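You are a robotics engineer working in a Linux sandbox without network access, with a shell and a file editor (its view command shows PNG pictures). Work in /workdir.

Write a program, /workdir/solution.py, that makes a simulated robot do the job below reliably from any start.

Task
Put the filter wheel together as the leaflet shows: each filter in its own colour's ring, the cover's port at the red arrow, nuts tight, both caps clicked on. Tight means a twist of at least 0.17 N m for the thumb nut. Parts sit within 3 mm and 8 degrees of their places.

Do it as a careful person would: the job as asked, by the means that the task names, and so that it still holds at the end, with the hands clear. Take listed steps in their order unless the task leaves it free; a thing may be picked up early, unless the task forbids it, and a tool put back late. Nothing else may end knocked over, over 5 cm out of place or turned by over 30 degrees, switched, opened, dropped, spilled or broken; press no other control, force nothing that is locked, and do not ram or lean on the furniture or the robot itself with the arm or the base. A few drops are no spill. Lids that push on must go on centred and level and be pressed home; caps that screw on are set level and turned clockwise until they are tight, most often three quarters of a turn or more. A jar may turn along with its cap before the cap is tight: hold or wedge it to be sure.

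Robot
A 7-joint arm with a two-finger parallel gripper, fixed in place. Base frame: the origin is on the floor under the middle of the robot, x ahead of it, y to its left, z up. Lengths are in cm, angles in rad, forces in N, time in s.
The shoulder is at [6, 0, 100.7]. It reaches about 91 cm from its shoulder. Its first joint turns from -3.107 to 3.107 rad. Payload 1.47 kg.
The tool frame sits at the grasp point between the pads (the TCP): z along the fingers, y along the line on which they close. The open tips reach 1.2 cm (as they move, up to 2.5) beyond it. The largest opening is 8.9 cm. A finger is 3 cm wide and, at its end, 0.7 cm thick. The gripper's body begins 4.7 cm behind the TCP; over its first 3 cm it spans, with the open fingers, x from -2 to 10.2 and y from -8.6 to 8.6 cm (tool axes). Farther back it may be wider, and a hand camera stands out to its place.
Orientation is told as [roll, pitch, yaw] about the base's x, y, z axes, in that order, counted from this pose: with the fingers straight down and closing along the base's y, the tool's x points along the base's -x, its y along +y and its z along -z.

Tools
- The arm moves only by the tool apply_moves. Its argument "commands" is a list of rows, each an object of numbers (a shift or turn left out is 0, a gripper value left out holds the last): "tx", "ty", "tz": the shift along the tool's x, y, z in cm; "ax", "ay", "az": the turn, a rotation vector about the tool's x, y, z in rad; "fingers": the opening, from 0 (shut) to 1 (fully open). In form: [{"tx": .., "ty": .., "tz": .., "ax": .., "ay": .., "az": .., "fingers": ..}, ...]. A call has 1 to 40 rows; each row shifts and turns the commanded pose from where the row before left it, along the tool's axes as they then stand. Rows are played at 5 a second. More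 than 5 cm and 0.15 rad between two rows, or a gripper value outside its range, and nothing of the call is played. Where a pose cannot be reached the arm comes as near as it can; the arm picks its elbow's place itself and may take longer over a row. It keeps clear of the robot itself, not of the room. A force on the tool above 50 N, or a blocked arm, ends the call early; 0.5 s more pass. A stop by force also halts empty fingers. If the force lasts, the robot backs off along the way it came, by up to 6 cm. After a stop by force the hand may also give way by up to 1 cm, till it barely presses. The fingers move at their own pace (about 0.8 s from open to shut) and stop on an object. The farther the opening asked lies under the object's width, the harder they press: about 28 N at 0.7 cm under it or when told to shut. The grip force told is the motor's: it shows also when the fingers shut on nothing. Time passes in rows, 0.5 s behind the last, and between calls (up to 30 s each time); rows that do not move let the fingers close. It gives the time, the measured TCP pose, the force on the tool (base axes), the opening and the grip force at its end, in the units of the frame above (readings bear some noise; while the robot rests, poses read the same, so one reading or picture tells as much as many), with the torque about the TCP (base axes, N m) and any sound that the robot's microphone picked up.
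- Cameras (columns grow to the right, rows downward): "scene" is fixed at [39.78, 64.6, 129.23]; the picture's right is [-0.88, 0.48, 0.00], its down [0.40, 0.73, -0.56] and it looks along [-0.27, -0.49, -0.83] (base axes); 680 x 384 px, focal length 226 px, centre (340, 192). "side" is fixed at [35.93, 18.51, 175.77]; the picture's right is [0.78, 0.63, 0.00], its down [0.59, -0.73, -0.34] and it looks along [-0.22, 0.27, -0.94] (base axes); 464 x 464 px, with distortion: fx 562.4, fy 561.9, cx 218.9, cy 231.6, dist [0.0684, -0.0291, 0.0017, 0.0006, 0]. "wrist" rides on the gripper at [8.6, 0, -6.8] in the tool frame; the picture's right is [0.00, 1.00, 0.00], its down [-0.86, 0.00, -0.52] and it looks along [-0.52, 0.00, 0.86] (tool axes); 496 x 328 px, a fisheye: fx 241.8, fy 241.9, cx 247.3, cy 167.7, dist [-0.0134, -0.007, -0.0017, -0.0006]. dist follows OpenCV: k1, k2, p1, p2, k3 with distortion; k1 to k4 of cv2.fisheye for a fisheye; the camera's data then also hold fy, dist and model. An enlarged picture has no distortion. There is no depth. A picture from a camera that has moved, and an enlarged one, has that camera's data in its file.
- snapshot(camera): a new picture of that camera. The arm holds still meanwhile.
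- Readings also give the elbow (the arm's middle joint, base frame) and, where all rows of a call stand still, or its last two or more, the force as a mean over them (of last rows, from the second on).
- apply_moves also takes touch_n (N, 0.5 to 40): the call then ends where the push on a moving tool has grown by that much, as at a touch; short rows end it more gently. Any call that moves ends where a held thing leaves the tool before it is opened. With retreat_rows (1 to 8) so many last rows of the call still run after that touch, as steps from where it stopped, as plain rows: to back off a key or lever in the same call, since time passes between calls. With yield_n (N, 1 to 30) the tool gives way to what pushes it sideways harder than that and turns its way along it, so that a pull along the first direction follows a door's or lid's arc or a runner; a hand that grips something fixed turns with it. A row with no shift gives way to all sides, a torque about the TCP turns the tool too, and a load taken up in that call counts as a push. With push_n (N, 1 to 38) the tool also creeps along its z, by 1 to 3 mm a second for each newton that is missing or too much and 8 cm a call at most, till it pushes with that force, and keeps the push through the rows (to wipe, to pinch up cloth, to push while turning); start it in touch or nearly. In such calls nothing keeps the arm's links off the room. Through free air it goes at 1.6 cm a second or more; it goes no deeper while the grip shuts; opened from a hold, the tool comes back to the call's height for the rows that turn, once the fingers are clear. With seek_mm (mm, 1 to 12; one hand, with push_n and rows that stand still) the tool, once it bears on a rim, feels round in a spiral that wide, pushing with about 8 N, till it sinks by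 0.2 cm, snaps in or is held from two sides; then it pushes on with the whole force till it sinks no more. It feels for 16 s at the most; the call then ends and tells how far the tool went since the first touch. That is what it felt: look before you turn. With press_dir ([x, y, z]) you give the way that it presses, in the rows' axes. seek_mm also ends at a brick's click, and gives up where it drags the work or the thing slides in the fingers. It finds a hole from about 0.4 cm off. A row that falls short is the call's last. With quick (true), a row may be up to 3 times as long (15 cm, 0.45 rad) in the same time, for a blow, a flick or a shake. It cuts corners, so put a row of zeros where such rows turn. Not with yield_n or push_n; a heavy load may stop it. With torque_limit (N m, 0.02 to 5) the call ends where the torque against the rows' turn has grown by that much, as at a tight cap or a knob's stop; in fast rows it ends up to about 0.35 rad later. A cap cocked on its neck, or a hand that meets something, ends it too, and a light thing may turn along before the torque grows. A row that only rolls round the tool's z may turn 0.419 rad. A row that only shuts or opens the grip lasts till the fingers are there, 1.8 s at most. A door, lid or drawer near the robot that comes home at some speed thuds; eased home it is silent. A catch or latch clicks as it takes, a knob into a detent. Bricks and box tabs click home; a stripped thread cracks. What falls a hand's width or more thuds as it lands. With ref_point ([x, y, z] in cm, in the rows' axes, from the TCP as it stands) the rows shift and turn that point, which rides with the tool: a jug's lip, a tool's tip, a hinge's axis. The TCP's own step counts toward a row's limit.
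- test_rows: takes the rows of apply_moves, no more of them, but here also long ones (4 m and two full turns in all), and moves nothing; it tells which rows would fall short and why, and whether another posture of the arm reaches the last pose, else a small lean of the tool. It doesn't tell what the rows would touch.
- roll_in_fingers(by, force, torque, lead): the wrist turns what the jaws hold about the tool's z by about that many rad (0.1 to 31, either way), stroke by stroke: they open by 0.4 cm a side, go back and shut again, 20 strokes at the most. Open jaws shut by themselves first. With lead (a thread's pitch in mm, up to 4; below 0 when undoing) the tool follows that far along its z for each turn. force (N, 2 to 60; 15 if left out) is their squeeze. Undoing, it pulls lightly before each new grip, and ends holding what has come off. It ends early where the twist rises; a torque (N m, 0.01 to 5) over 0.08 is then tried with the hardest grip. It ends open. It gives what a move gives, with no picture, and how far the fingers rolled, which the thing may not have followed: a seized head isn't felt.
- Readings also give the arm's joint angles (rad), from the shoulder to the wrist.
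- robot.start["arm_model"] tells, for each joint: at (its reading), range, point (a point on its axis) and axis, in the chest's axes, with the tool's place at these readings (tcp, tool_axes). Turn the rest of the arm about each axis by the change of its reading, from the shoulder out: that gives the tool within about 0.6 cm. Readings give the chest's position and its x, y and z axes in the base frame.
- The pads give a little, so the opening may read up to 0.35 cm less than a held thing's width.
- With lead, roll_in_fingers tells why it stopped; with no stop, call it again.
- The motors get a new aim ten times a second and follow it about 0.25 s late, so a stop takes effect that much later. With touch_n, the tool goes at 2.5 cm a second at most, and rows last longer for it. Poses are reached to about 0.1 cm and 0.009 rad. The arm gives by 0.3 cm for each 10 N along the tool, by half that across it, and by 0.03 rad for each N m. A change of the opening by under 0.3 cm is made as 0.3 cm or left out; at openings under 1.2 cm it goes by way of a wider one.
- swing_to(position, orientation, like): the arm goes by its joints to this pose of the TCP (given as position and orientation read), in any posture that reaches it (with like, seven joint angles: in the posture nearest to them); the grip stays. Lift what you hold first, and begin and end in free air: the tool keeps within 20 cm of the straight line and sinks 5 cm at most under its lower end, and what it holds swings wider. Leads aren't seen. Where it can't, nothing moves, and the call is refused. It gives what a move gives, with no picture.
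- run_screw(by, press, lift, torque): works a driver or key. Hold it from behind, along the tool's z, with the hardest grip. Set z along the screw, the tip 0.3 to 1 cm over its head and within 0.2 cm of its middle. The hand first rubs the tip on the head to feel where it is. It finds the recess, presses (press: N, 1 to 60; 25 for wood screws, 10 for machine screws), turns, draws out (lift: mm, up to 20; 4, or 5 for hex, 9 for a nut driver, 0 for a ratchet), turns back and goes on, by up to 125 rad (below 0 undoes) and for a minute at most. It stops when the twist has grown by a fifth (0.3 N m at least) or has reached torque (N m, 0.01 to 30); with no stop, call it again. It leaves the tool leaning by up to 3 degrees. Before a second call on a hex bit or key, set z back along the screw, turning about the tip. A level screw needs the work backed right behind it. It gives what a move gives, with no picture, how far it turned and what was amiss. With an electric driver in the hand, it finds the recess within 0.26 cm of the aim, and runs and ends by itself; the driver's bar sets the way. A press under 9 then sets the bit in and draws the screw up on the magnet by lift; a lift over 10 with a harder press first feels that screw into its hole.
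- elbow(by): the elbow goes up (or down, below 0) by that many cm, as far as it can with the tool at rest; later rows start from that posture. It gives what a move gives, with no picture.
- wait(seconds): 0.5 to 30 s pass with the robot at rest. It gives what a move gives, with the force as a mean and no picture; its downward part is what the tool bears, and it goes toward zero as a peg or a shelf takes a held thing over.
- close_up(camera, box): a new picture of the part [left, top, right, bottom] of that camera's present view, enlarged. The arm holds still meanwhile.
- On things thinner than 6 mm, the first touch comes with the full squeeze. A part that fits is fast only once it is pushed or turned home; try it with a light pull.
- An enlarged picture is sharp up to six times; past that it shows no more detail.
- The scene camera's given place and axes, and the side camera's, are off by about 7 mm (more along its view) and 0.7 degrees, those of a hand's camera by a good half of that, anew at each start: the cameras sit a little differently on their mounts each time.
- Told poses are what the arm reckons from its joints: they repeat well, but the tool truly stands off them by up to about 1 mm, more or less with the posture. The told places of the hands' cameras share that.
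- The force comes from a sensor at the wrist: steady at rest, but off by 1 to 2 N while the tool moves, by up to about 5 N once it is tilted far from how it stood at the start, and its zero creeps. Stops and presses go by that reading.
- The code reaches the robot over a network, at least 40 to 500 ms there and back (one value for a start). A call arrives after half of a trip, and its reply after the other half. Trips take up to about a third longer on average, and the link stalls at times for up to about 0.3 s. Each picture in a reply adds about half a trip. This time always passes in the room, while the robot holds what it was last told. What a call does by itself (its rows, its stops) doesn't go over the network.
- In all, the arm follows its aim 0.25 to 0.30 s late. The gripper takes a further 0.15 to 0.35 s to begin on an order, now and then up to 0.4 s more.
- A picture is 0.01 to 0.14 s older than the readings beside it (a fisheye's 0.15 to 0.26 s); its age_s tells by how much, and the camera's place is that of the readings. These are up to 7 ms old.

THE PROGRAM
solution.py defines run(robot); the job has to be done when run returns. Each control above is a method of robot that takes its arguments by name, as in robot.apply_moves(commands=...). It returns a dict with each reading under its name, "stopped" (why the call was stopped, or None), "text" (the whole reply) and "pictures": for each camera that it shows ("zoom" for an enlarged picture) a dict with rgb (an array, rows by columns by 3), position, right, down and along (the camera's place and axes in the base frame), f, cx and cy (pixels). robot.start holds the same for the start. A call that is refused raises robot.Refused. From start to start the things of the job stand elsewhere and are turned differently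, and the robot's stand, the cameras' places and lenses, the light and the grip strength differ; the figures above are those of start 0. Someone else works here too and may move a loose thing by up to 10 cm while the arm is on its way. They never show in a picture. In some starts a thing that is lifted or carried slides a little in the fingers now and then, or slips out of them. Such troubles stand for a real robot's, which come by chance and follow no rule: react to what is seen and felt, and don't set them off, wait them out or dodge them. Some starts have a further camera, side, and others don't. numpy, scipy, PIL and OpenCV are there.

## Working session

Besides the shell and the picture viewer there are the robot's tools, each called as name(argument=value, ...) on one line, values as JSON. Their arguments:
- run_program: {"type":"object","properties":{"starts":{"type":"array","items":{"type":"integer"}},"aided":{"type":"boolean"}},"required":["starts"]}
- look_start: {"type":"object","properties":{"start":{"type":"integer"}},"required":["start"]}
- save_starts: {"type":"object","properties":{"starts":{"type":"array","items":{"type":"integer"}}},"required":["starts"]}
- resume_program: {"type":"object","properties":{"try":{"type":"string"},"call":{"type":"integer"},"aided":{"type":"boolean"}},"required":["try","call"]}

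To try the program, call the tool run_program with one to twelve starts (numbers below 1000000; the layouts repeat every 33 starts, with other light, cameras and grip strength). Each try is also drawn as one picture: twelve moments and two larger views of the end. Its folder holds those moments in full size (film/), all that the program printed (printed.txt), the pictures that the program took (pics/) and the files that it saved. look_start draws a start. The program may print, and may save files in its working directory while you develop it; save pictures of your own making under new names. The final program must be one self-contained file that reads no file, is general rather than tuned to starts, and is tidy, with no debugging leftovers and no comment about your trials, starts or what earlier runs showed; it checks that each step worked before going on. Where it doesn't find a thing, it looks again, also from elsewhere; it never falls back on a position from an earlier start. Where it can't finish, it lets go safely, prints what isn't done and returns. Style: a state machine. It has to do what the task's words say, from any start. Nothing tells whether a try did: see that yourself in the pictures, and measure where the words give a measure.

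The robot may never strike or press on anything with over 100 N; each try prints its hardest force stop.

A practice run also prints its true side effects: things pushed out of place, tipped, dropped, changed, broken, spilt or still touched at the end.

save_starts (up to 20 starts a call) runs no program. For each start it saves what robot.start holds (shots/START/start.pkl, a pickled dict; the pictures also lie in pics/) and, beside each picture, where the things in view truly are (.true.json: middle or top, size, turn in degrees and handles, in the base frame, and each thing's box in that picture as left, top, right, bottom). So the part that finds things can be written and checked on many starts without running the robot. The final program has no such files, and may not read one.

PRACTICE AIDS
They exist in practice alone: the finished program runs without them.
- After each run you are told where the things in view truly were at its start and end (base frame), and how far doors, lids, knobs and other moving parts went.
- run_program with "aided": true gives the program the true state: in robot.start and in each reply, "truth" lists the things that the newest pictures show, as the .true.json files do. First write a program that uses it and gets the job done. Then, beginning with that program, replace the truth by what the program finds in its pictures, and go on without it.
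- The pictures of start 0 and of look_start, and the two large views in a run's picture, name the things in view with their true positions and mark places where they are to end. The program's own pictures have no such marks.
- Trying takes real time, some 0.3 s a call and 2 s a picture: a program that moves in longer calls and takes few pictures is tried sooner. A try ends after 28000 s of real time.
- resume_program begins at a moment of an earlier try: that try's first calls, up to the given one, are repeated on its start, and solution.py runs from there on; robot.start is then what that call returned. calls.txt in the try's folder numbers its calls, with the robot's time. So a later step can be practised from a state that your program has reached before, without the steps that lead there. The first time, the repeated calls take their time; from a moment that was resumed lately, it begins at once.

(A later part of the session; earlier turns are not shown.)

```bash
cd /workdir; cat src/30_vision.py
```

```text
# -------------------------------------------------------------------- vision

SHARED_ERROR = 0.25  # neighbouring edge points err alike, so each counts only this much
EDGE_BIAS = 0.008  # cm; light and blur make a part look so much larger or smaller, and so nearer or farther


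def camera_pose(picture):
    u, _, vt = np.linalg.svd(np.array([picture["right"], picture["down"], picture["along"]], float).T)
    return Pose(picture["position"], u @ vt)


def to_pixels(lens, rays):
    """Directions in a camera's frame as pixels, for a pinhole or a fisheye."""
    off_axis = np.maximum(np.hypot(rays[..., 0], rays[..., 1]), 1e-9)
    if lens.get("model") == "fisheye":
        angle = np.arctan2(off_axis, rays[..., 2])
        spread = angle * np.polyval([*lens["dist"][::-1], 1], np.minimum(angle, 1.5) ** 2) / off_axis
    else:
        spread = 1 / np.maximum(rays[..., 2], 1e-3)
    return rays[..., :2] * spread[..., None] * [lens["f"], lens.get("fy", lens["f"])] + [lens["cx"], lens["cy"]]


def to_rays(lens, pixels):
    flat = (pixels - [lens["cx"], lens["cy"]]) / [lens["f"], lens.get("fy", lens["f"])]
    if lens.get("model") != "fisheye":
        return unit(np.c_[flat, np.ones(len(flat))])
    angle = bent = np.linalg.norm(flat, axis=1)
    for _ in range(4):
        angle = bent / np.polyval([*lens["dist"][::-1], 1], angle ** 2)
    return np.c_[unit(flat) * np.sin(angle)[:, None], np.cos(angle)]


class View:
    """A picture of the hand's camera, the tool's pose at that moment, and what is known to block the sight."""

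    def __init__(self, picture, tool, mount, blockers):
        self.lens, self.tool, self.mount, self.blockers = picture, tool, mount, blockers
        self.image = cv2.GaussianBlur(picture["rgb"].astype(np.float32), (0, 0), 1.0)
        self.size = np.array(self.image.shape[1::-1])
        noise = np.median(np.linalg.norm(self.image[::3, 2:] - self.image[::3, :-2], axis=2)) / 2
        self.faintest = np.clip(3.2 * noise, 1.2, 4.0)  # a weaker slope than this may be mere noise

    @property
    def camera(self):
        return self.tool @ self.mount

    def behind(self, blockers):
        """The same view, with more things in the way."""
        view = copy.copy(self)
        view.blockers = self.blockers + list(blockers)
        return view

    def within(self, frame):
        """The same view, told in the frame of that pose."""
        view = copy.copy(self)
        view.tool, view.blockers = frame.inv @ self.tool, [(shape, frame.inv @ pose) for shape, pose in self.blockers]
        return view

    def pixels(self, points):
        return to_pixels(self.lens, self.camera.inv(points))

    def sees(self, points):
        pixels = self.pixels(points)
        seen = ((pixels > 3) & (pixels < self.size - 4)).all(1) & (unit(self.camera.inv(points))[:, 2] > 0.55)
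        for shape, pose in self.blockers:
            seen &= ~shape.hides(pose.inv(points), pose.inv(self.camera.p), 0.05)
        return seen

    def sample(self, pixels):
        grid = pixels.astype(np.float32)
        return cv2.remap(self.image, grid[..., 0], grid[..., 1], cv2.INTER_CUBIC, borderMode=cv2.BORDER_REPLICATE)

    def colours(self, points):
        """The colours of those points that are in sight."""
        points = points[self.sees(points)]
        return self.sample(self.pixels(points[None]))[0] if len(points) else np.zeros((0, 3))

    def match(self, shape, pose, reach):
        """Seeks the shape's edges within `reach` cm of where `pose` puts them.

        Gives the points that were matched (part's frame), for each the normal of the plane through the camera
        and the edge found (camera's frame), their weights, and how many points were in sight.
        """
        rows = shape.edges(pose.inv(self.camera.p))
        own, tangents, chamfers, _ = rows[self.sees(pose(rows[:, 0]))].transpose(1, 0, 2)
        if len(own) < 3:
            return np.zeros((0, 3)), np.zeros((0, 3)), np.zeros(0), 0
        pixels = self.pixels(pose(own))
        along = unit(self.pixels(pose(own + 0.01 * tangents)) - pixels)
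        across = along[:, ::-1] * [-1, 1]
        grain = np.median(np.linalg.norm(pose(own) - self.camera.p, axis=1)) / self.lens["f"]
        span = int(np.clip(reach / grain, 3, 40))
        steps = np.arange(-span - 1.5, span + 1.6, 0.5)
        lines = pixels[:, None] + steps[:, None] * across[:, None]
        profile = sum(self.sample(lines + side * along[:, None]) for side in (-2, 0, 2)) / 3
        slope = np.linalg.norm(profile[:, 4:] - profile[:, :-4], axis=2) / 2
        before, here, after, steps = slope[:, :-2], slope[:, 1:-1], slope[:, 2:], steps[3:-3]
        merit = np.sqrt(here) * np.exp(-0.5 * (steps / (0.8 * span)) ** 2) * ((here >= before) & (here > after))
        best = np.arange(len(own)), merit.argmax(1)
        shift = 0.25 * (before[best] - after[best]) / np.minimum(before[best] - 2 * here[best] + after[best], -1e-6)
        found = pixels + (steps[best[1]] + np.clip(shift, -0.5, 0.5))[:, None] * across
        normals = unit(np.cross(to_rays(self.lens, found), to_rays(self.lens, found + along)))
        off = [np.abs(self.misses(points, normals, pose)[0]) for points in (own, own + chamfers)]
        own = own + chamfers * (off[1] < off[0])[:, None]
        good = (merit[best] > 0) & (here[best] > self.faintest)
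        weights = here[best] ** 2 / (here[best] ** 2 + 6) / np.hypot(0.008, 0.3 * grain) ** 2
        return own[good], normals[good], weights[good], len(own)

    def misses(self, own, normals, pose):
        """How far each matched point lies off its edge (cm), and the direction in which that is measured."""
        normals = normals @ self.camera.R.T
        return ((pose(own) - self.camera.p) * normals).sum(1), normals

    def plan(self, centre, span, grain):
        """The picture laid onto the level plane through `centre`, `span` cm each way, and where that is in sight."""
        steps = np.arange(-round(span / grain), round(span / grain) + 1) * grain
        points = centre + np.stack([*np.meshgrid(steps, steps), np.zeros((len(steps),) * 2)], -1)
        shrink = grain * self.lens["f"] / np.linalg.norm(centre - self.camera.p)
        image = cv2.GaussianBlur(self.image, (0, 0), 0.5 * shrink) if shrink > 2 else self.image
        pixels = self.pixels(points).astype(np.float32)
        flat = cv2.remap(image, pixels[..., 0], pixels[..., 1], cv2.INTER_LINEAR, borderMode=cv2.BORDER_REPLICATE)
        coarse = points[::2, ::2]
        seen = self.sees(coarse.reshape(-1, 3)).reshape(coarse.shape[:2]).repeat(2, 0).repeat(2, 1)
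        return flat, seen[:len(steps), :len(steps)]

    def edge_plan(self, centre, span, grain):
        """The plan's edge directions as two maps: the cosine and the sine of the doubled angle."""
        flat, seen = self.plan(centre, span, grain)
        dx, dy = (cv2.Sobel(flat, cv2.CV_32F, *order, scale=1 / 8) for order in ((1, 0), (0, 1)))
        xx, yy, xy = (dx * dx).sum(2), (dy * dy).sum(2), (dx * dy).sum(2)
        gain = seen / (xx + yy + (0.04 * flat.mean(2) + 1) ** 2)
        return np.dstack([(yy - xx) * gain, -2 * xy * gain]).astype(np.float32)


class Fit:
    """A fitted pose with its `count` edge points in sight, of which those that were matched lie off by `misses`.

    `support` is the share of them that the pictures bear out; `score` also weighs how closely they do.
    """

    def __init__(self, pose, misses, count):
        self.pose, self.count = pose, count
        self.support = np.sum(np.abs(misses) < 1) / max(count, 20)
        self.score = np.sum(np.exp(-2 * np.square(misses))) / max(count, 20)


def fit(views, shape, pose, slack, reaches=(0.3, 0.2, 0.12, 0.07, 0.05), prior=None, frame=np.eye(3)):
    """Moves a shape onto the edges in the views.

    `slack` tells how far it may stray from `prior` (or the first pose): three shifts and three turns in `frame`.
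    """
    prior = prior or pose
    axes = np.kron(np.eye(2), frame)
    stiffness = axes @ np.diag(1 / np.square(np.maximum(slack, 1e-5))) @ axes.T
    for reach in reaches:
        matches = [(view, *view.match(shape, pose, reach)) for view in views]
        for _ in range(4):
            normal = stiffness.copy()
            push = stiffness @ np.r_[prior.p - pose.p, turn_of(prior.R @ pose.R.T)]
            for view, own, normals, weights, _ in matches:
                miss, direction = view.misses(own, normals, pose)
                weights = SHARED_ERROR * weights / (1 + miss ** 2 / ((0.25 * reach) ** 2 + 1 / weights))
                slopes = np.c_[direction, np.cross(own @ pose.R.T, direction)]
                weighted = slopes.T * weights
                if len(own) > 1:
                    outward = (own - own.mean(0)) @ pose.R.T / np.linalg.norm(own.std(0))
                    swell = EDGE_BIAS * (direction * outward).sum(1)
                    weighted -= np.outer(weighted @ swell, weights * swell) / (1 + weights @ swell ** 2)
                normal += weighted @ slopes
                push -= weighted @ miss
            step = np.linalg.solve(normal, push)
            pose = Pose(pose.p + step[:3], turn(step[3:]) @ pose.R)
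    misses, count = [], 0
    for view in views:
        own, normals, _, seen = view.match(shape, pose, 0.15)
        grain = np.linalg.norm(pose.p - view.camera.p) / view.lens["f"]
        misses.extend(view.misses(own, normals, pose)[0] / max(0.035, 0.9 * grain))
        count += seen
    return Fit(pose, misses, count)


def best_fit(views, shape, starts, slack, **options):
    return max((fit(views, shape, start, slack, **options) for start in starts), key=lambda result: result.score)


def fit_any_way_up(views, kind, middle, floor):
    """Fits a small part that stands, lies or leans at the height `floor`, in the line of sight of `middle`.

    More edges borne out count for more.
    """
    def merit(result):
        return result.score * result.count ** 0.5

    def resting(shift, tip):
        pose = Pose(middle + shift, turn(tip)) @ Pose(-kind.middle)
        return pose.shifted((floor - pose(kind.outline)[:, 2].min()) * ray / ray[2])

    ray = np.mean([view.camera.p for view in views], 0) - middle
    twelfths, rise = heading(np.r_[SIXTHS, RING_ANGLES]), 0.5 * (len(views) > 1)
    shifts = [0 * UP, *0.55 * twelfths[:6]]
    starts = [*itertools.product([*shifts, *0.3 * twelfths[6:], *0.85 * twelfths[6:]], [0 * UP, np.pi * twelfths[0]]),
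              *itertools.product(shifts, [*np.pi / 2 * twelfths, *0.4 * twelfths[:6], *0.8 * twelfths[6:]])]
    rough = [fit(views, kind.shape, resting(*start), (0.5, 0.5, rise, 0, 0, 0.2), (0.35, 0.2, 0.12))
             for start in starts]
    return max((fit(views, kind.shape, result.pose @ end, [0.3] * 3 + [0.1] * 3, (0.15, 0.1, 0.07, 0.05))
                for result in sorted(rough, key=merit)[-10:] for end in (Pose(), kind.end_for_end)), key=merit)


def peaks(scores, centre, grain, most):
    """The best places in a stack of score maps around `centre`, as (score, place, index of the map)."""
    best, which = np.max(scores, 0), np.argmax(scores, 0)
    found = []
    for _ in range(most):
        row, column = np.unravel_index(best.argmax(), best.shape)
        offset = np.array([column - best.shape[1] // 2, row - best.shape[0] // 2, 0]) * grain
        found.append((float(best[row, column]), centre + offset, which[row, column]))
        cv2.circle(best, (int(column), int(row)), int(1.8 / grain), -9.0, -1)
    return found


def locate(view, shapes, centre, span, grain, most=1):
    """Searches `span` cm around `centre` for the level edges of any of the shapes; gives peaks."""
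    edges = [shape.rows[~shape.rows[:, 3].any(1), :2] for shape in shapes]
    half = int(max(np.abs(rows[:, 0, :2]).max() for rows in edges) / grain) + 2
    heights = np.concatenate(edges)[:, 0, 2]
    bands = [np.round(rows[:, 0, 2] - heights.min()) for rows in edges]
    planes = {band: heights[np.concatenate(bands) == band].mean() for band in np.unique(np.concatenate(bands))}
    plans = {band: view.edge_plan(centre + z * UP, span + half * grain, grain) for band, z in planes.items()}
    scores = []
    for rows, levels in zip(edges, bands):
        column, row = (np.round(rows[:, 0, :2] / grain).astype(int) + half).T
        angles = 2 * np.arctan2(rows[:, 1, 1], rows[:, 1, 0])
        scores.append(0)
        for band in np.unique(levels):
            stencil = np.zeros((2 * half + 1, 2 * half + 1, 2), np.float32)
            np.add.at(stencil, (row, column), heading(angles)[:, :2] * (levels == band)[:, None] / len(rows))
            scores[-1] += cv2.matchTemplate(plans[band], stencil, cv2.TM_CCORR)
    return peaks(scores, centre, grain, most)


def locate_leaning(view, shape, yaws, centre, most):
    """Searches around `centre` for a shape that may lean any way by up to 45 degrees; gives the likeliest poses."""
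    shapes, found = [shape.at(upright((0, 0, 0), yaw)) for yaw in yaws], []
    tips = [0.22 * ring * heading(angle) for ring in range(4) for angle in np.arange(0, 6.2, np.pi / (3 * ring + 0.5))]
    for tip, rise in itertools.product(tips, np.arange(-7.0, 7.1, 2.0)):
        plane = Pose(centre, turn(tip)) @ Pose(rise * UP)
        score, place, index = locate(view.within(plane), shapes, 0 * UP, 11.0, 0.45)[0]
        found.append((score, plane @ upright(place, yaws[index])))
    return [pose for _, pose in sorted(found, key=lambda peak: -peak[0]) if abs(pose.p[2] - centre[2]) < 5.5][:most]


def tint(colours):
    """Colours without their brightness: the direction tells the hue and the length the saturation."""
    red, green, blue = np.moveaxis(np.asarray(colours, float), -1, 0)
    return np.stack([red - (green + blue) / 2, 0.87 * (green - blue)], -1) / (np.max(colours, -1)[..., None] + 8)


def own_tint(colours):
    """The tint of a painted face, taken from the spots that glare has washed out least."""
    tints = tint(colours)
    strength = np.linalg.norm(tints, axis=1)
    return np.median(tints[strength >= np.median(strength)], axis=0)


def tint_of(views, kind, pose):
    """The tint of a small part, from the faces of it that look towards the camera."""
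    out = heading(np.linspace(0, 2 * np.pi, 60))
    ends = 0.91 * kind.radius * out
    points = pose(np.r_[ends + kind.core[0], ends + kind.height * UP, kind.radius * out + kind.middle])
    normals = np.r_[0 * out - UP, 0 * out + UP, out] @ pose.R.T
    facing = [(unit(view.camera.p - points) * normals).sum(1) for view in views]
    colours = np.concatenate([view.colours(points[cos > 0.85 * cos.max()]) for view, cos in zip(views, facing)])
    return own_tint(colours) if len(colours) > 10 else None


def locate_colour(view, colour, radius, centre, span, most):
    """Searches `span` cm around `centre` for spots of that tint and radius which stand out; gives peaks."""
    grain = 0.2
    flat, seen = view.plan(centre, span, grain)
    around = cv2.medianBlur(flat.astype(np.uint8), 2 * int(2.5 * radius / grain) + 1)
    stands_out = np.minimum(np.linalg.norm(flat - around, axis=2) / (0.4 * around.mean(2) + 5), 1)
    alike = seen * stands_out * np.exp(-np.sum((tint(flat) - colour) ** 2, 2) / 0.1)
    spot, surround = (cv2.GaussianBlur(alike, (0, 0), size * radius / grain) for size in (0.6, 1.6))
    return peaks([spot - surround], centre, grain, most)


def locate_leaflet(views, centre, bench_tint, paper_tint):
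    """Seeks the leaflet's foot: bare bench before it and beside its ends, paper behind it. Gives (score, pose)."""
    grain, half, span = 0.5, 54, 55
    contrast, bare = np.linalg.norm(paper_tint - bench_tint), []
    for view in views:
        flat, seen = view.plan(centre, span + half * grain, grain)
        to_paper, to_bench = (np.linalg.norm(tint(flat) - other, axis=2) for other in (paper_tint, bench_tint))
        bare.append(np.where(seen, np.clip(2 * (to_paper - to_bench) / contrast, -1, 1), -9))
    bare = np.max(bare, 0)
    bare = np.where(bare < -1, 0, bare).astype(np.float32)
    steps = np.arange(-half, half + 1) * grain
    cells = np.stack([*np.meshgrid(steps, steps), np.zeros((len(steps),) * 2)], -1)
    yaws, scores = np.radians(np.arange(0, 360, 2)), []
    for yaw in yaws:
        x, y, _ = np.moveaxis(upright((0, 0, 0), -yaw)(cells), -1, 0)
        beyond = np.abs(x) - Tent.HALF_WIDTH
        before, behind = (beyond < 0) & (y < 0) & (y > -3), (beyond < 0) & (y > 0) & (y < 3)
        beside = (beyond > 0) & (beyond < 3) & (np.abs(y - 1) < 1)
        stencil = before / before.sum() - behind / behind.sum() + 0.6 * beside / beside.sum()
        scores.append(cv2.matchTemplate(bare, stencil.astype(np.float32), cv2.TM_CCORR))
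    score, place, index = peaks(scores, centre, grain, 1)[0]
    return score, upright(place, yaws[index]) @ Pose((0, Tent.HALF_DEPTH, 0))


def calibrate_on_fingers(view, opening):
    """Shifts the camera's mount (in place) so that the fingers stand where the view shows them."""
    view.blockers, mount = [], view.mount
    shifts = itertools.product((-0.5, 0, 0.5), (-0.5, 0, 0.5), (-1, 0, 1))
    best = best_fit([view], finger_edges(opening), [view.tool @ Pose(mount.R @ shift) for shift in shifts],
                    (0.8, 0.8, 0.8, 0, 0, 0), reaches=(0.4, 0.25, 0.12, 0.05), prior=view.tool)
    if best.support > 0.7:
        mount.p = mount.p - view.tool.inv(best.pose.p)
    return best.support > 0.7


def calibrate_on_part(views, shape, poses):
    """Corrects the camera's mount (in place) from views of one resting part and its pose in each; gives the part's fit.

    The wrist turns between the views, which shows its axis. The fingertips' height is kept as it was found before.
    """
    mount, pose = views[0].mount, poses[0]
    first, tips = Pose(mount.p, mount.R), 1.5 * UP
    slack = np.r_[50, 50, 50, 0.004, 0.004, 5, 0.05, 0.05, 0.002, [0.01] * 3]
    arm_error = np.diag(1 / np.square([0.01] * 3 + [0.0004] * 3))
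    for reach in (0.1, 0.07, 0.05):
        matches = [view.match(shape, start, reach) for view, start in zip(views, poses)]
        for _ in range(4):
            change = mount @ first.inv
            normal = np.diag(1 / slack ** 2)
            push = normal @ np.r_[0, 0, 0, np.cross(pose.R[:, 2], UP), tips - change(tips), -turn_of(change.R)]
            for view, start, (own, normals, weights, _) in zip(views, poses, matches):
                weights = weights / (1 + view.misses(own, normals, start)[0] ** 2 * weights) * SHARED_ERROR
                miss, direction = view.misses(own, normals, pose)
                camera = np.c_[direction @ view.tool.R, np.cross(pose(own) - view.tool(tips), direction) @ view.tool.R]
                slopes = np.c_[direction, np.cross(own @ pose.R.T, direction), -camera]
                weighted = camera.T * weights
                shared = np.diag(weights) - weighted.T @ np.linalg.solve(weighted @ camera + arm_error, weighted)
                normal += slopes.T @ shared @ slopes
                push -= slopes.T @ shared @ miss
            step = np.linalg.solve(normal, push)
            pose = Pose(pose.p + step[:3], turn(step[3:6]) @ pose.R)
            before = [view.camera for view in views]
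            mount.p, mount.R = tips + step[6:9] + turn(step[9:]) @ (mount.p - tips), turn(step[9:]) @ mount.R
            poses = [view.camera @ old.inv @ start for view, old, start in zip(views, before, poses)]
        poses = [fit([view], shape, start, [1] * 3 + [0.05] * 3, (reach,)).pose for view, start in zip(views, poses)]
    return fit(views, shape, pose, (1, 1, 1, 0.004, 0.004, 0.1), (0.07,))
```

```bash
cd /workdir; cat src/40_arm.py; sed -n 1,140p src/50_bench.py
```

```text
# ----------------------------------------------------------------------- arm

class Trouble(Exception):
    """A step did not work out."""


class Arm:
    """Moves the tool between poses in the base frame, and keeps the arm's last reading."""

    FULL_OPENING = 8.9
    SWIVEL = 0.5  # keeps the elbow away from the robot's mast
    SCATTER = 0.12  # cm; a miss this small is mostly chance, so only a third of it is made good

    def __init__(self, robot):
        self.robot, self.reading, self.model = robot, robot.start, robot.start["arm_model"]
        self.chest = Pose(robot.start["chest position"], np.array(robot.start["chest axes"]).T)
        self.shoulder = self.chest(self.model["point"][1])
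        self.aim = self.tool

    @property
    def tool(self):
        return Pose(self.reading["position"],
                    Rotation.from_euler("xyz", self.reading["orientation"]).as_matrix() @ FINGERS_DOWN)

    @property
    def opening(self):
        return self.reading["grip_width"]

    @property
    def force(self):
        return np.array(self.reading.get("mean force", self.reading["wrist_force"]))

    @property
    def joints(self):
        return np.array(self.reading["joint angles"])

    @property
    def drawn_in(self):
        """The present aim, brought near enough for the arm to rise from there."""
        return Pose(self.within(self.aim.p, 60.0), self.aim.R)

    def bearing(self, point):
        return np.arctan2(point[1] - self.shoulder[1], point[0] - self.shoulder[0])

    def reach(self, point):
        return np.linalg.norm((point - self.shoulder)[:2])

    def point(self, reach, bearing, z):
        return np.r_[self.shoulder[:2], z] + reach * heading(bearing)

    def within(self, point, reach):
        return self.point(min(self.reach(point), reach), self.bearing(point), point[2])

    def forward(self, joints):
        """The tool's pose, and the elbow's swivel: how far it hangs to the right of the line to the wrist."""
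        link, points = self.chest, []
        for point, axis, angle in zip(self.model["point"], self.model["axis"], joints - self.model["at"]):
            points.append(link(point))
            spin = turn(angle * unit(np.array(axis)))
            link = link @ Pose(point - spin @ point, spin)
        right = unit(np.cross(points[5] - points[1], UP))
        above = np.cross(right, unit(points[5] - points[1]))
        elbow = points[3] - points[1]
        tool = link @ Pose(self.model["tcp"], np.array(self.model["tool_axes"]).T)
        return tool, np.arctan2(elbow @ right, elbow @ above)

    def posture(self, pose, swivel):
        """Joint angles for a pose with the elbow at that swivel; the last one may lie beyond its range."""
        def error(joints):
            tool, now = self.forward(joints)
            return np.r_[(pose.p - tool.p) / 30, turn_of(pose.R @ tool.R.T), swivel - now]

        bearing = self.bearing(pose.p)
        joints = np.array([bearing - 0.5, 0.3, 0.6, 2.0, -0.2, 1.1, wrap(bearing - hand_yaw(pose) - np.pi)])
        for _ in range(25):
            miss = error(joints)
            if np.abs(miss).max() < 2e-3:
                break
            slopes = np.array([(miss - error(joints + 1e-4 * axis)) / 1e-4 for axis in np.eye(7)]).T
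            joints = joints + np.clip(np.linalg.solve(slopes.T @ slopes + 1e-3 * np.eye(7), slopes.T @ miss), -0.3, 0.3)
        return joints

    def roll_free_yaw(self, point):
        """The hand's yaw at which the last joint stands in the middle of its range, with the tool at `point`."""
        yaw = self.bearing(point) - np.pi
        return yaw + self.posture(hand_down(self.within(point, 65.0), yaw), self.SWIVEL / 2)[6]

    def between(self, start, end, twist, step, spin):
        """Poses from start to end on an arc round the shoulder, with the hand turning by `twist` about the vertical."""
        lean = turn_of(turn(-twist * UP) @ end.R @ start.R.T)
        first, last = (np.array([self.reach(pose.p), self.bearing(pose.p), pose.p[2]]) for pose in (start, end))
        length = np.linalg.norm((last - first) * [1, max(first[0], last[0]), 1])
        count = int(max(1, np.ceil(length / step), np.ceil((abs(twist) + np.linalg.norm(lean)) / spin)))
        return [Pose(self.point(*first + t * (last - first)), turn(t * twist * UP) @ turn(t * lean) @ start.R)
                for t in np.arange(1, count + 1) / count]

    def path(self, targets, step=4.0, spin=0.14, start=None):
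        """Poses through the targets; the hand turns the way round that its last joint allows."""
        poses, last, roll = [], self.tool, self.joints[6]
        for target in [start or self.aim, *targets]:
            twist = wrap(hand_yaw(target) - hand_yaw(last))
            roll += self.bearing(target.p) - self.bearing(last.p) - twist
            if abs(twist) > 0.3:
                twist, roll = twist + roll - wrap(roll), wrap(roll)
            poses += self.between(last, target, twist, step, spin) if poses else [target]
            last = target
        return poses

    @staticmethod
    def rows(poses):
        steps = [a.inv @ b for a, b in zip(poses, poses[1:])]
        return [dict(zip(("tx", "ty", "tz", "ax", "ay", "az"), map(float, [*s.p, *turn_of(s.R)]))) for s in steps]

    def can_reach(self, *targets):
        poses = self.path(targets, step=15.0, spin=0.8)
        return "would fall short" not in self.robot.test_rows(commands=self.rows(poses[:41]))

    def note(self, reading, poses=()):
        """Keeps a reading, and the pose that the arm is now told to hold; True if it went through all the poses."""
        self.reading = reading
        complete = bool(poses) and not reading["stopped"] and "out of reach" not in reading["text"]
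        self.aim = poses[-1] if complete else self.tool
        if poses and "on the row's line" in reading["text"]:
            self.aim.R = min(poses, key=lambda pose: np.linalg.norm(pose.p - self.aim.p)).R
        return complete

    def move(self, *targets, opening=None, step=4.0, still=0, **options):
        """Goes through the targets; False if a touch, a force or the arm's reach ended that early."""
        poses = self.path(targets, step)
        poses += [poses[-1]] * still
        for first in range(0, len(poses) - 1, 40):
            rows = self.rows(poses[first:first + 41])
            if opening is not None:
                rows[0]["fingers"] = float(opening / self.FULL_OPENING)
            if not self.note(self.robot.apply_moves(commands=rows, **options), poses[first:first + 41]):
                return False
        return True

    def go(self, *targets, within=0.16, **options):
        """A move through free air that ends at rest, `within` cm of the last target by the arm's own reading."""
        for _ in range(4):
            if not self.move(*targets, still=3, **options):
                raise Trouble("the arm did not get there: " + str(self.reading["stopped"] or "out of reach"))
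            off = self.tool.p - self.aim.p
            askew = np.linalg.norm(turn_of(self.aim.R.T @ self.tool.R)) > 0.012
            chance = unit(off) * min(np.linalg.norm(off), self.SCATTER) * 2 / 3
            self.aim, targets = Pose(self.tool.p - chance, self.tool.R if askew else self.aim.R), targets[-1:]
            if np.linalg.norm(off[:2]) < within and abs(off[2]) < 0.16 and not askew:
                break

    def set_fingers(self, opening):
        rows = [{"fingers": float(opening / self.FULL_OPENING)}, {"tz": 0.0}]
        self.note(self.robot.apply_moves(commands=rows), [self.aim])

    def mind_elbow(self):
        """Raises an elbow that has sunk towards the robot's mast."""
        if self.forward(self.joints)[1] < -0.2:
            self.note(self.robot.elbow(by=15.0), [self.aim])

    def swing(self, pose):
        """Goes by the joints into the working posture; False if there is no way."""
        orientation = Rotation.from_matrix(pose.R @ FINGERS_DOWN).as_euler("xyz").tolist()
        like = np.clip(self.posture(pose, self.SWIVEL), *np.array(self.model["range"]).T).tolist()
        try:
            reading = self.robot.swing_to(position=pose.p.tolist(), orientation=orientation, like=like)
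        except self.robot.Refused:
            return False
        return self.note(reading, [pose])


class Camera:
    """Takes views with the hand's camera."""

    def __init__(self, arm):
        self.arm, self.lens = arm, arm.robot.start["pictures"]["wrist"]
        self.told = arm.tool.inv @ camera_pose(self.lens)
        self.mount = Pose(self.told.p, self.told.R)

    def _view(self, picture):
        tool = Pose(self.arm.tool.p, camera_pose(picture).R @ self.told.R.T)
        return View(picture, tool, self.mount, [(hand_shape(self.arm.opening), tool)])

    def wide(self):
        return self._view(self.arm.robot.snapshot(camera="wrist")["pictures"]["wrist"])

    def close(self, points):
        """An enlarged view that holds those points, as far as they lie in the camera's sight."""
        size = np.array(self.lens["rgb"].shape[1::-1])
        rays = (self.arm.tool @ self.mount).inv(points)
        pixels = np.clip(to_pixels(self.lens, rays), size / 2 - [190, size[1] / 2], size / 2 + [190, size[1] / 2])
        middle, half = (pixels.max(0) + pixels.min(0)) / 2, np.maximum(np.ptp(pixels, axis=0) / 2 + 4, 35)
        box = np.r_[np.maximum(middle - half, 0), np.minimum(middle + half, size)]
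        return self._view(self.arm.robot.close_up(camera="wrist", box=[int(v) for v in box])["pictures"]["zoom"])

    def looking_down(self, eye, yaw):
        """The tool's pose at which the camera looks straight down from `eye`."""
        axes = turn(yaw * UP) @ np.array([[0.0, 1, 0], [1, 0, 0], [0, 0, -1]])
        return Pose(eye, axes) @ self.mount.inv


# --------------------------------------------------------------------- bench

class Part:
    """A part of the kit, where it last rested, and whether it is taken to be there still."""

    def __init__(self, kind, pose, colour=None):
        self.kind, self.pose, self.colour = kind, pose, colour
        self.there, self.mounted = True, False

    @property
    def tipped(self):
        return self.pose.tilt > 0.15


class Bench:
    """What is known of the bench: its height, the parts, the leaflet, and the spots where things have stood."""

    def __init__(self):
        self.height, self.leaflet, self.parts, self.spots = None, None, [], []

    def all(self, kind):
        return [part for part in self.parts if part.kind is kind]

    def the(self, kind):
        return self.all(kind)[0]

    @property
    def known(self):
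        return [part for part in self.parts if (self.the(BASE) if part.mounted else part).there]

    @property
    def mounted(self):
        return [part for part in self.parts if part.mounted]

    @property
    def large(self):
        return [part for part in self.parts if not part.kind.is_round]

    @property
    def incomplete(self):
        """Whether some of the small parts have never been seen."""
        return any(len(self.all(kind)) < KIT[kind] for kind in SMALL)

    def lacks(self, kind):
        return sum(part.there for part in self.all(kind)) < KIT[kind]

    def askew(self, part):
        """Whether a small part is tipped over, or a large one does not lie flat on the bench."""
        return part.tipped or not part.kind.is_round and (part.pose.tilt > 0.03 or part.pose.p[2] > self.height + 1)

    def obstacles(self, *without):
        things = [(part.kind.shape, part.pose) for part in self.known if part not in without]
        return things + ([(LEAFLET, self.leaflet)] if self.leaflet else [])

    def clearance(self, points, *without):
        """For each point, how far it is from the nearest thing."""
        room = np.full(points.shape[:-1], np.inf)
        for shape, pose in self.obstacles(*without):
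            room = np.minimum(room, shape.distance(pose.inv(points)))
        return room

    @property
    def top(self):
        """The height of the highest part."""
        return max([self.height + STUD_TOP] + [part.pose(part.kind.outline)[:, 2].max() for part in self.parts])

    def assembly(self):
        """The base with all that is mounted on it, as it shows from above."""
        base = self.the(BASE).pose
        shape = sum((part.kind.shape.at(base.inv @ part.pose) for part in self.mounted), BASE.shape + Shape())
        shape.rows = shape.rows[~shape.hides(shape.points, 100 * UP, -0.03)]
        return shape

    def note(self, kind, pose, colour=None):
        """Keeps a part that was seen: a new one, or one that was missing. Filters are told apart by their colours."""
        def unlikeness(part):
            return 0.1 * part.there + (np.linalg.norm(part.colour - colour) if kind is FILTER else 0)

        loose = [part for part in self.all(kind) if not part.mounted]
        if len(self.all(kind)) < KIT[kind]:
            self.parts.append(Part(kind, pose, colour))
            self.spots.append(pose.p)
        elif loose and not min(loose, key=unlikeness).there:
            self.move(min(loose, key=unlikeness), pose)

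    def note_leaflet(self, pose, eye):
        """Keeps the leaflet's pose, and forgets what were only its drawings of small parts."""
        self.leaflet = pose
        real = ~LEAFLET.hides(pose.inv(self.spots), pose.inv(eye), 0.0) | [part in self.large for part in self.parts]
        self.parts, self.spots = (list(itertools.compress(items, real)) for items in (self.parts, self.spots))

    def move(self, part, pose):
        """Sets a part's pose; what is mounted goes along with the base."""
        for other in self.mounted if part.kind is BASE else ():
            other.pose = pose @ part.pose.inv @ other.pose
        part.pose, part.there = pose, True

    def shift_assembly(self, by):
        self.move(self.the(BASE), self.the(BASE).pose.shifted(by))


class Scout:
    """Finds things with the hand's camera, and takes the hand across the bench without touching them."""

    LOOKOUT_RISE = 17.0  # of the camera, above the shoulder
    CIRCLE_HEIGHT = 1.3  # at which the tops of the small parts are sought
    NEAREST, FARTHEST = 28.0, 86.0  # from the shoulder, for a part that the hand can still take
    HEADROOM = 2.5  # above the highest part, for the empty hand
    CARRY_HEIGHT, CARRY_MARGIN = 2.0, 1.2  # of a load, above the bench and from other things

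    def __init__(self, arm, camera, bench):
        self.arm, self.camera, self.bench = arm, camera, bench
        self.first_bearing = arm.bearing(arm.tool.p)

    # ---- moving about

    def cruise_height(self, load=None):
        """The tool's height at which the fingers, or the points of its load, pass over every part."""
        hang = 2.5 if load is None else max(2.5, load[:, 2].max())
        return self.bench.top + self.HEADROOM + hang

    def detour(self, start, goal, outline):
        """Waypoints from start to goal that keep `outline` (tool's frame) off the leaflet."""
        if self.bench.leaflet is None:
            return [start, goal]
        arm = self.arm
        inner = arm.point(42.0, (arm.bearing(start.p) + arm.bearing(goal.p)) / 2, max(start.p[2], goal.p[2]))
        ways = [[], [Pose(start.p, goal.R)], [Pose(goal.p, start.R)], [Pose(inner, start.R), Pose(inner, goal.R)]]

        def room(poses):
            return LEAFLET.distance(self.bench.leaflet.inv(np.concatenate([pose(outline) for pose in poses]))).min()

        enough = min(3.0, room([start, goal]) - 0.1)
        return [start, *max(ways, key=lambda way: min(enough, room(arm.path([*way, goal], 5.0, 0.3, start)))), goal]

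    def route(self, goal, load=None, start=None):
        """Waypoints to `goal`: up, across, and no further down than the cruise height."""
        ends = (pose.at_height(max(pose.p[2], self.cruise_height(load))) for pose in (start or self.arm.aim, goal))
        return self.detour(*ends, hand_outline(6.0) if load is None else np.r_[hand_outline(6.0), load])
```

```bash
cd /workdir; sed -n 141,380p src/50_bench.py
```

```text
    def low_route(self, goal, load):
        """Waypoints that carry a load close above the bench, rising only over what is in the way."""
        outline, start = np.r_[hand_outline(self.arm.opening), load], self.arm.aim
        floor = self.bench.height + self.CARRY_HEIGHT - (load @ start.R.T)[:, 2].min()
        heights = np.arange(floor, self.cruise_height(load), 0.5)
        first, *others = self.detour(start.at_height(floor), goal.at_height(floor), outline)
        poses, needs = self.arm.path(others, 2.0, start=first), []
        for pose in poses:
            points = pose.at_height(0)(outline[(outline @ pose.R.T)[:, 2] < 8]) + heights[:, None, None] * UP
            needs.append(np.max(heights[self.bench.clearance(points).min(1) < self.CARRY_MARGIN] + 0.5, initial=floor))
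        needs[0], needs[-1] = max(needs[0], start.p[2]), max(needs[-1], goal.p[2])
        hill = np.minimum(np.maximum.accumulate(needs), np.maximum.accumulate(needs[::-1])[::-1])
        index = np.arange(len(poses))
        ramps = (hill - 3.0 * np.maximum(np.abs(index[:, None] - index) - 1, 0)).max(1)
        return [pose.at_height(z) for pose, z in zip(poses, ramps)]

    def travel(self, goal, load=None, opening=None):
        self.arm.go(*self.route(goal, load), opening=opening)

    def take_posture(self):
        """High above the bench, swings the elbow to where it has room for all that follows."""
        arm, height = self.arm, self.arm.shoulder[2] + 6
        bearing = np.clip(arm.bearing(arm.tool.p), 0.0, 1.3)
        stage = hand_down(arm.point(46.0, bearing, height), bearing - np.pi)
        arm.move(arm.drawn_in, arm.drawn_in.at_height(max(height, arm.aim.p[2])), stage)
        arm.swing(stage)

    def hover(self, point, height, yaws=(0.0,)):
        """Stands the tool over a point, at the first of the yaws (from the roll-free one) that can be reached."""
        point = self.arm.within(point + height * UP, 64.0)
        for attempt in range(2):
            for yaw in yaws:
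                goal = hand_down(point, self.arm.roll_free_yaw(point) + yaw)
                if self.arm.can_reach(*self.route(goal)):
                    return self.travel(goal)
            if not attempt:
                self.take_posture()
        raise Trouble("the arm cannot get over that place")

    # ---- looking at one thing

    def fit_part(self, view, part, starts, slack, **options):
        return best_fit([view.behind(self.bench.obstacles(part))], part.kind.shape, starts, slack, **options)

    def confirm(self, part, near=False):
        """Takes a close look at where a part should rest and corrects its pose; False if it is not there.

        The arm's reckoning of height drifts across the bench, which only a look from `near` can mend.
        """
        pose, spin = part.pose, 0 if part.kind.is_round and not part.tipped else 0.05
        lean = 0.03 * self.bench.askew(part)
        view = self.camera.close(pose(part.kind.outline))
        ray = view.camera.p - pose(part.kind.middle)
        ray = ray / ray[2]
        rises, give = (np.linspace(-0.4, 0.4, 9), 0.04) if near else ((0.0,), 0.3)
        for spread, enough in (((0.0,), 0.85), ((-0.4, 0.0, 0.4), 0.55 if part.tipped else 0.62)):
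            starts = [pose.shifted([x, y, 0] + rise * ray) for x in spread for y in spread for rise in rises]
            slack = (1, 1, give, lean, lean, spin)
            result = self.fit_part(view, part, starts, slack, reaches=(0.35, 0.2, 0.12, 0.08, 0.05))
            if result.support > enough:
                self.bench.move(part, result.pose if near else result.pose.shifted((pose.p - result.pose.p)[2] * ray))
                return True
        part.there = False
        return False

    # ---- searching

    def find_height(self, view):
        """Seeks the disc at all distances from the camera, which gives the bench's height."""
        rings = Shape()
        rings.rows = DISC.shape.rows[DISC.shape.points[:, 2] == DISC_TOP]
        yaws = np.radians(np.arange(0, 60, 10))
        shapes = [rings.at(upright((0, 0, 0), yaw)) for yaw in yaws]
        score, place, index = max((locate(view, shapes, view.camera.p - drop * UP, 0.7 * drop, 0.007 * drop)[0]
                                   for drop in 28 * 1.06 ** np.arange(15)), key=lambda peak: peak[0])
        if score > 0.45:
            pose = fit([view], DISC.shape, upright(place, yaws[index]), (2, 2, 3, 0, 0, 0.2), (0.6, 0.4, 0.3, 0.2)).pose
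            result = fit([self.camera.close(pose(DISC.outline))], DISC.shape, pose, (1, 1, 1, 0, 0, 0.1))
            if result.support > 0.65:
                self.bench.height = result.pose.p[2]
                self.bench.note(DISC, result.pose)

    def find_large(self, view, kind):
        """Seeks the base, the disc or the cover; the disc's yaw comes out only to a sixth of a turn."""
        shape, yaws = kind.shape, np.radians(np.arange(0, 60 if kind is DISC else 360, 6))
        if kind is BASE and self.bench.all(BASE):
            shape, yaws = self.bench.assembly(), self.bench.the(BASE).pose.yaw + np.radians(np.arange(-78, 80, 6))
        shapes = [shape.at(upright((0, 0, 0), yaw)) for yaw in yaws]
        centre = np.r_[view.camera.p[:2], self.bench.height]
        for score, place, index in locate(view, shapes, centre, 0.75 * (view.camera.p[2] - centre[2]), 0.4, 3):
            rough = fit([view], shape, upright(place, yaws[index]), (1, 1, 0.2, 0, 0, 0.1), (0.8, 0.5, 0.3, 0.2))
            if score > 0.3 and rough.support > 0.4 and rough.count > 0.4 * len(shape.points):
                result = fit([self.camera.close(rough.pose(kind.outline))], shape, rough.pose, (1, 1, 0.2, 0, 0, 0.1))
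                if result.support > 0.65 and abs(result.pose.p[2] - centre[2]) < 1.0:
                    return self.bench.note(kind, result.pose.at_height(centre[2]))

    def find_leaning(self, view, part):
        """Seeks the disc or the cover round about where it fell, whatever it leans or lies on."""
        kind, centre = part.kind, np.r_[part.pose.p[:2], self.bench.height + 4.0]
        yaws = np.radians(np.arange(0, 60 if kind is DISC else 360, 12))
        starts = locate_leaning(view.behind(self.bench.obstacles()), kind.shape, yaws, centre, 16)
        rough = self.fit_part(view, part, starts, (1, 1, 2, 0.15, 0.15, 0.15), reaches=(0.8, 0.5, 0.3, 0.2))
        if rough.support > 0.5:
            view = self.camera.close(rough.pose(kind.outline))
            result = self.fit_part(view, part, [rough.pose], [1] * 3 + [0.05] * 3)
            if result.support > 0.75:
                self.bench.move(part, result.pose)

    def identify(self, place):
        """Takes a close look at a circle, the top or the foot of something, and keeps that if it is a small part."""
        view = self.camera.close(place + 3 * DUST_CAP.outline).behind(self.bench.obstacles())
        away = (place - view.camera.p) * [1, 1, 0] * self.CIRCLE_HEIGHT / (view.camera.p - place)[2]
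        starts = [Pose(place + share * away + [x, y, 0])
                  for share in (0, 0.5, 1) for x, y in ((0, 0), (0.3, 0), (-0.3, 0), (0, 0.3), (0, -0.3))]
        fits = {kind: best_fit([view], kind.shape, starts, (1, 1, 0.05, 0, 0, 0), reaches=(0.3, 0.2, 0.1))
                for kind in SMALL}
        kind = max(fits, key=lambda kind: fits[kind].support * fits[kind].count ** 0.25)
        pose = fits[kind].pose.at_height(place[2])
        if fits[kind].support > 0.7 and view.sees(pose(kind.outline * [1, 1, 0] + kind.height * UP)).mean() > 0.8:
            self.keep([view], kind, pose)

    def keep(self, views, kind, pose):
        colour = tint_of(views, kind, pose)
        if colour is not None:
            self.bench.note(kind, pose, colour)

    def circles(self, view, kinds):
        """The free places on the bench where the view shows a circle as large as one of those kinds."""
        shapes = [Shape().rim(kind.radius, self.CIRCLE_HEIGHT, count=40) for kind in kinds]
        centre = np.r_[view.camera.p[:2], self.bench.height]
        drop = view.camera.p[2] - centre[2]
        for score, place, _ in locate(view.behind(self.bench.obstacles()), shapes, centre, 0.75 * drop, drop / 260, 24):
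            if score > 0.5 and self.bench.clearance(place + 0.5 * UP) > 0.5:
                yield place

    def colour_spots(self, view, part):
        """Where the view shows a spot of the part's colour: its middle, and the height of what it lies on."""
        bench, eye = self.bench, view.camera.p
        centre = np.r_[eye[:2], bench.height]
        for score, place, _ in locate_colour(view, part.colour, part.kind.radius, centre, 0.8 * (eye - centre)[2], 14):
            sight = np.linspace(eye, place, 300)
            hit = sight[np.argmax((bench.clearance(sight) < 0) | (sight[:, 2] < bench.height + 0.01))]
            if score > 0.08 and bench.clearance(hit, *bench.large) > 0.2:
                yield hit + 0.9 * (eye - hit) / (eye - hit)[2], hit[2]

    def find_stray(self, view, part):
        """Seeks a small part that has left its place, however it lies and whatever it lies on."""
        circles = [(place + part.kind.middle, place[2]) for place in self.circles(view, [part.kind])]
        spots = sorted(self.colour_spots(view, part), key=lambda spot: np.linalg.norm((spot[0] - part.pose.p)[:2]))
        for middle, floor in circles[:2] + spots[:5]:
            if not part.there and self.NEAREST < self.arm.reach(middle) < self.FARTHEST:
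                self.examine(part.kind, middle, floor)

    def examine(self, kind, middle, floor):
        """Looks closely at what may be a part of that kind, and then from two sides, and keeps it if it is one."""
        def look():
            return self.camera.close(middle + Box([-1] * 3, [1] * 3).outline() * (kind.radius + 0.8))

        result, views = fit_any_way_up([look().behind(self.bench.obstacles())], kind, middle, floor), []
        if result.support < 0.5:
            return
        middle = result.pose(kind.middle)
        for yaw in (0.9, -0.9):
            self.hover(middle, 0.0, (yaw, 0.0))
            views.append(look().behind(self.bench.obstacles()))
        result = fit_any_way_up(views, kind, middle, result.pose(kind.outline)[:, 2].min())
        pose, middle = result.pose, result.pose(kind.middle)
        if kind is FILTER and pose.tilt > np.pi / 2:  # its two ends are alike
            pose = pose @ kind.end_for_end
        if result.support > 0.62 and result.count > 80 and self.bench.clearance(middle, *self.bench.large) > 0.3:
            self.keep(views, kind, pose if pose.tilt > 0.15 else Pose(middle - kind.middle))

    def find_leaflet(self, views):
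        base, ring = self.bench.the(BASE).pose, heading(np.linspace(0, 2 * np.pi, 60))
        paper = np.concatenate([view.colours(base(7 * ring + BASE_TOP * UP)) for view in views])
        views = [view.behind(self.bench.obstacles()) for view in views]
        bench = np.concatenate([view.colours(base(14 * ring)) for view in views])
        score, pose = locate_leaflet(views, base.p, *(np.median(tint(colours), 0) for colours in (bench, paper)))
        if score > 1.95:
            result = fit(views, LEAFLET, pose, (1, 1, 0, 0, 0, 0.03), (0.8, 0.6, 0.4, 0.3))
            if result.support > 0.5:
                self.bench.note_leaflet(result.pose, views[-1].camera.p)

    def take_stock(self, views):
        """Seeks whatever the kit still lacks in the last of the wide views, taken from where the hand stands."""
        for kind in (BASE, DISC, COVER):
            if self.bench.lacks(kind):
                self.find_large(views[-1].behind(self.bench.obstacles()), kind)
        if self.bench.leaflet is None and not self.bench.lacks(BASE):
            self.find_leaflet(views)
        if self.bench.incomplete:
            for place in self.circles(views[-1], SMALL):
                if self.bench.incomplete:
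                    self.identify(place)
        for part in self.bench.parts:
            if part.kind.is_round and not part.there:
                self.find_stray(views[-1], part)

    def survey(self):
        """Looks the bench over from high up, working outwards from what is known, until nothing is missing."""
        bench, arm, views = self.bench, self.arm, []
        for sweep, reach in enumerate((52.0, 59.0, 42.0)):
            bearings = self.first_bearing + np.radians(np.arange(-150, 151, 30) + 10 * sweep)
            left = list(bearings[np.abs(bearings) < 2.1])
            while left and (any(map(bench.lacks, KIT)) or (bench.leaflet is None and len(views) < 6)):
                seen = [arm.bearing(spot) for spot in bench.spots]
                bearing = left.pop(int(np.argmin(np.abs(np.array(left) - np.mean(seen or [self.first_bearing])))))
                if len(seen) > 8 and np.abs(np.array(seen) - bearing).min() > 0.7:
                    continue
                eye = arm.point(reach, bearing, arm.shoulder[2] + self.LOOKOUT_RISE)
                lookout = self.camera.looking_down(eye, bearing - np.pi / 2)
                way = arm.drawn_in.at_height(max(arm.aim.p[2], lookout.p[2] - 4)), lookout
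                if not arm.can_reach(*way):
                    continue
                arm.go(*way)
                views.append(self.camera.wide())
                if bench.height is None:
                    self.find_height(views[-1])
                    if bench.height is None:
                        continue
                    left = [other for other in bearings if other != bearing and abs(other) < 2.1]
                self.take_stock(views)
        return not any(map(bench.lacks, KIT))

    def seek(self, part):
        """Seeks a missing part around its last place, from three sides, and then all over the bench."""
        for yaw in (0.0, 1.6, -1.6):
            self.hover(np.r_[part.pose.p[:2], self.bench.height], 26.0, (yaw, 0.0))
            view = self.camera.wide()
            self.take_stock([view])
            if not part.there and part.kind in (DISC, COVER):
                self.find_leaning(view, part)
            if part.there:
                return True
        self.survey()
        return part.there
```

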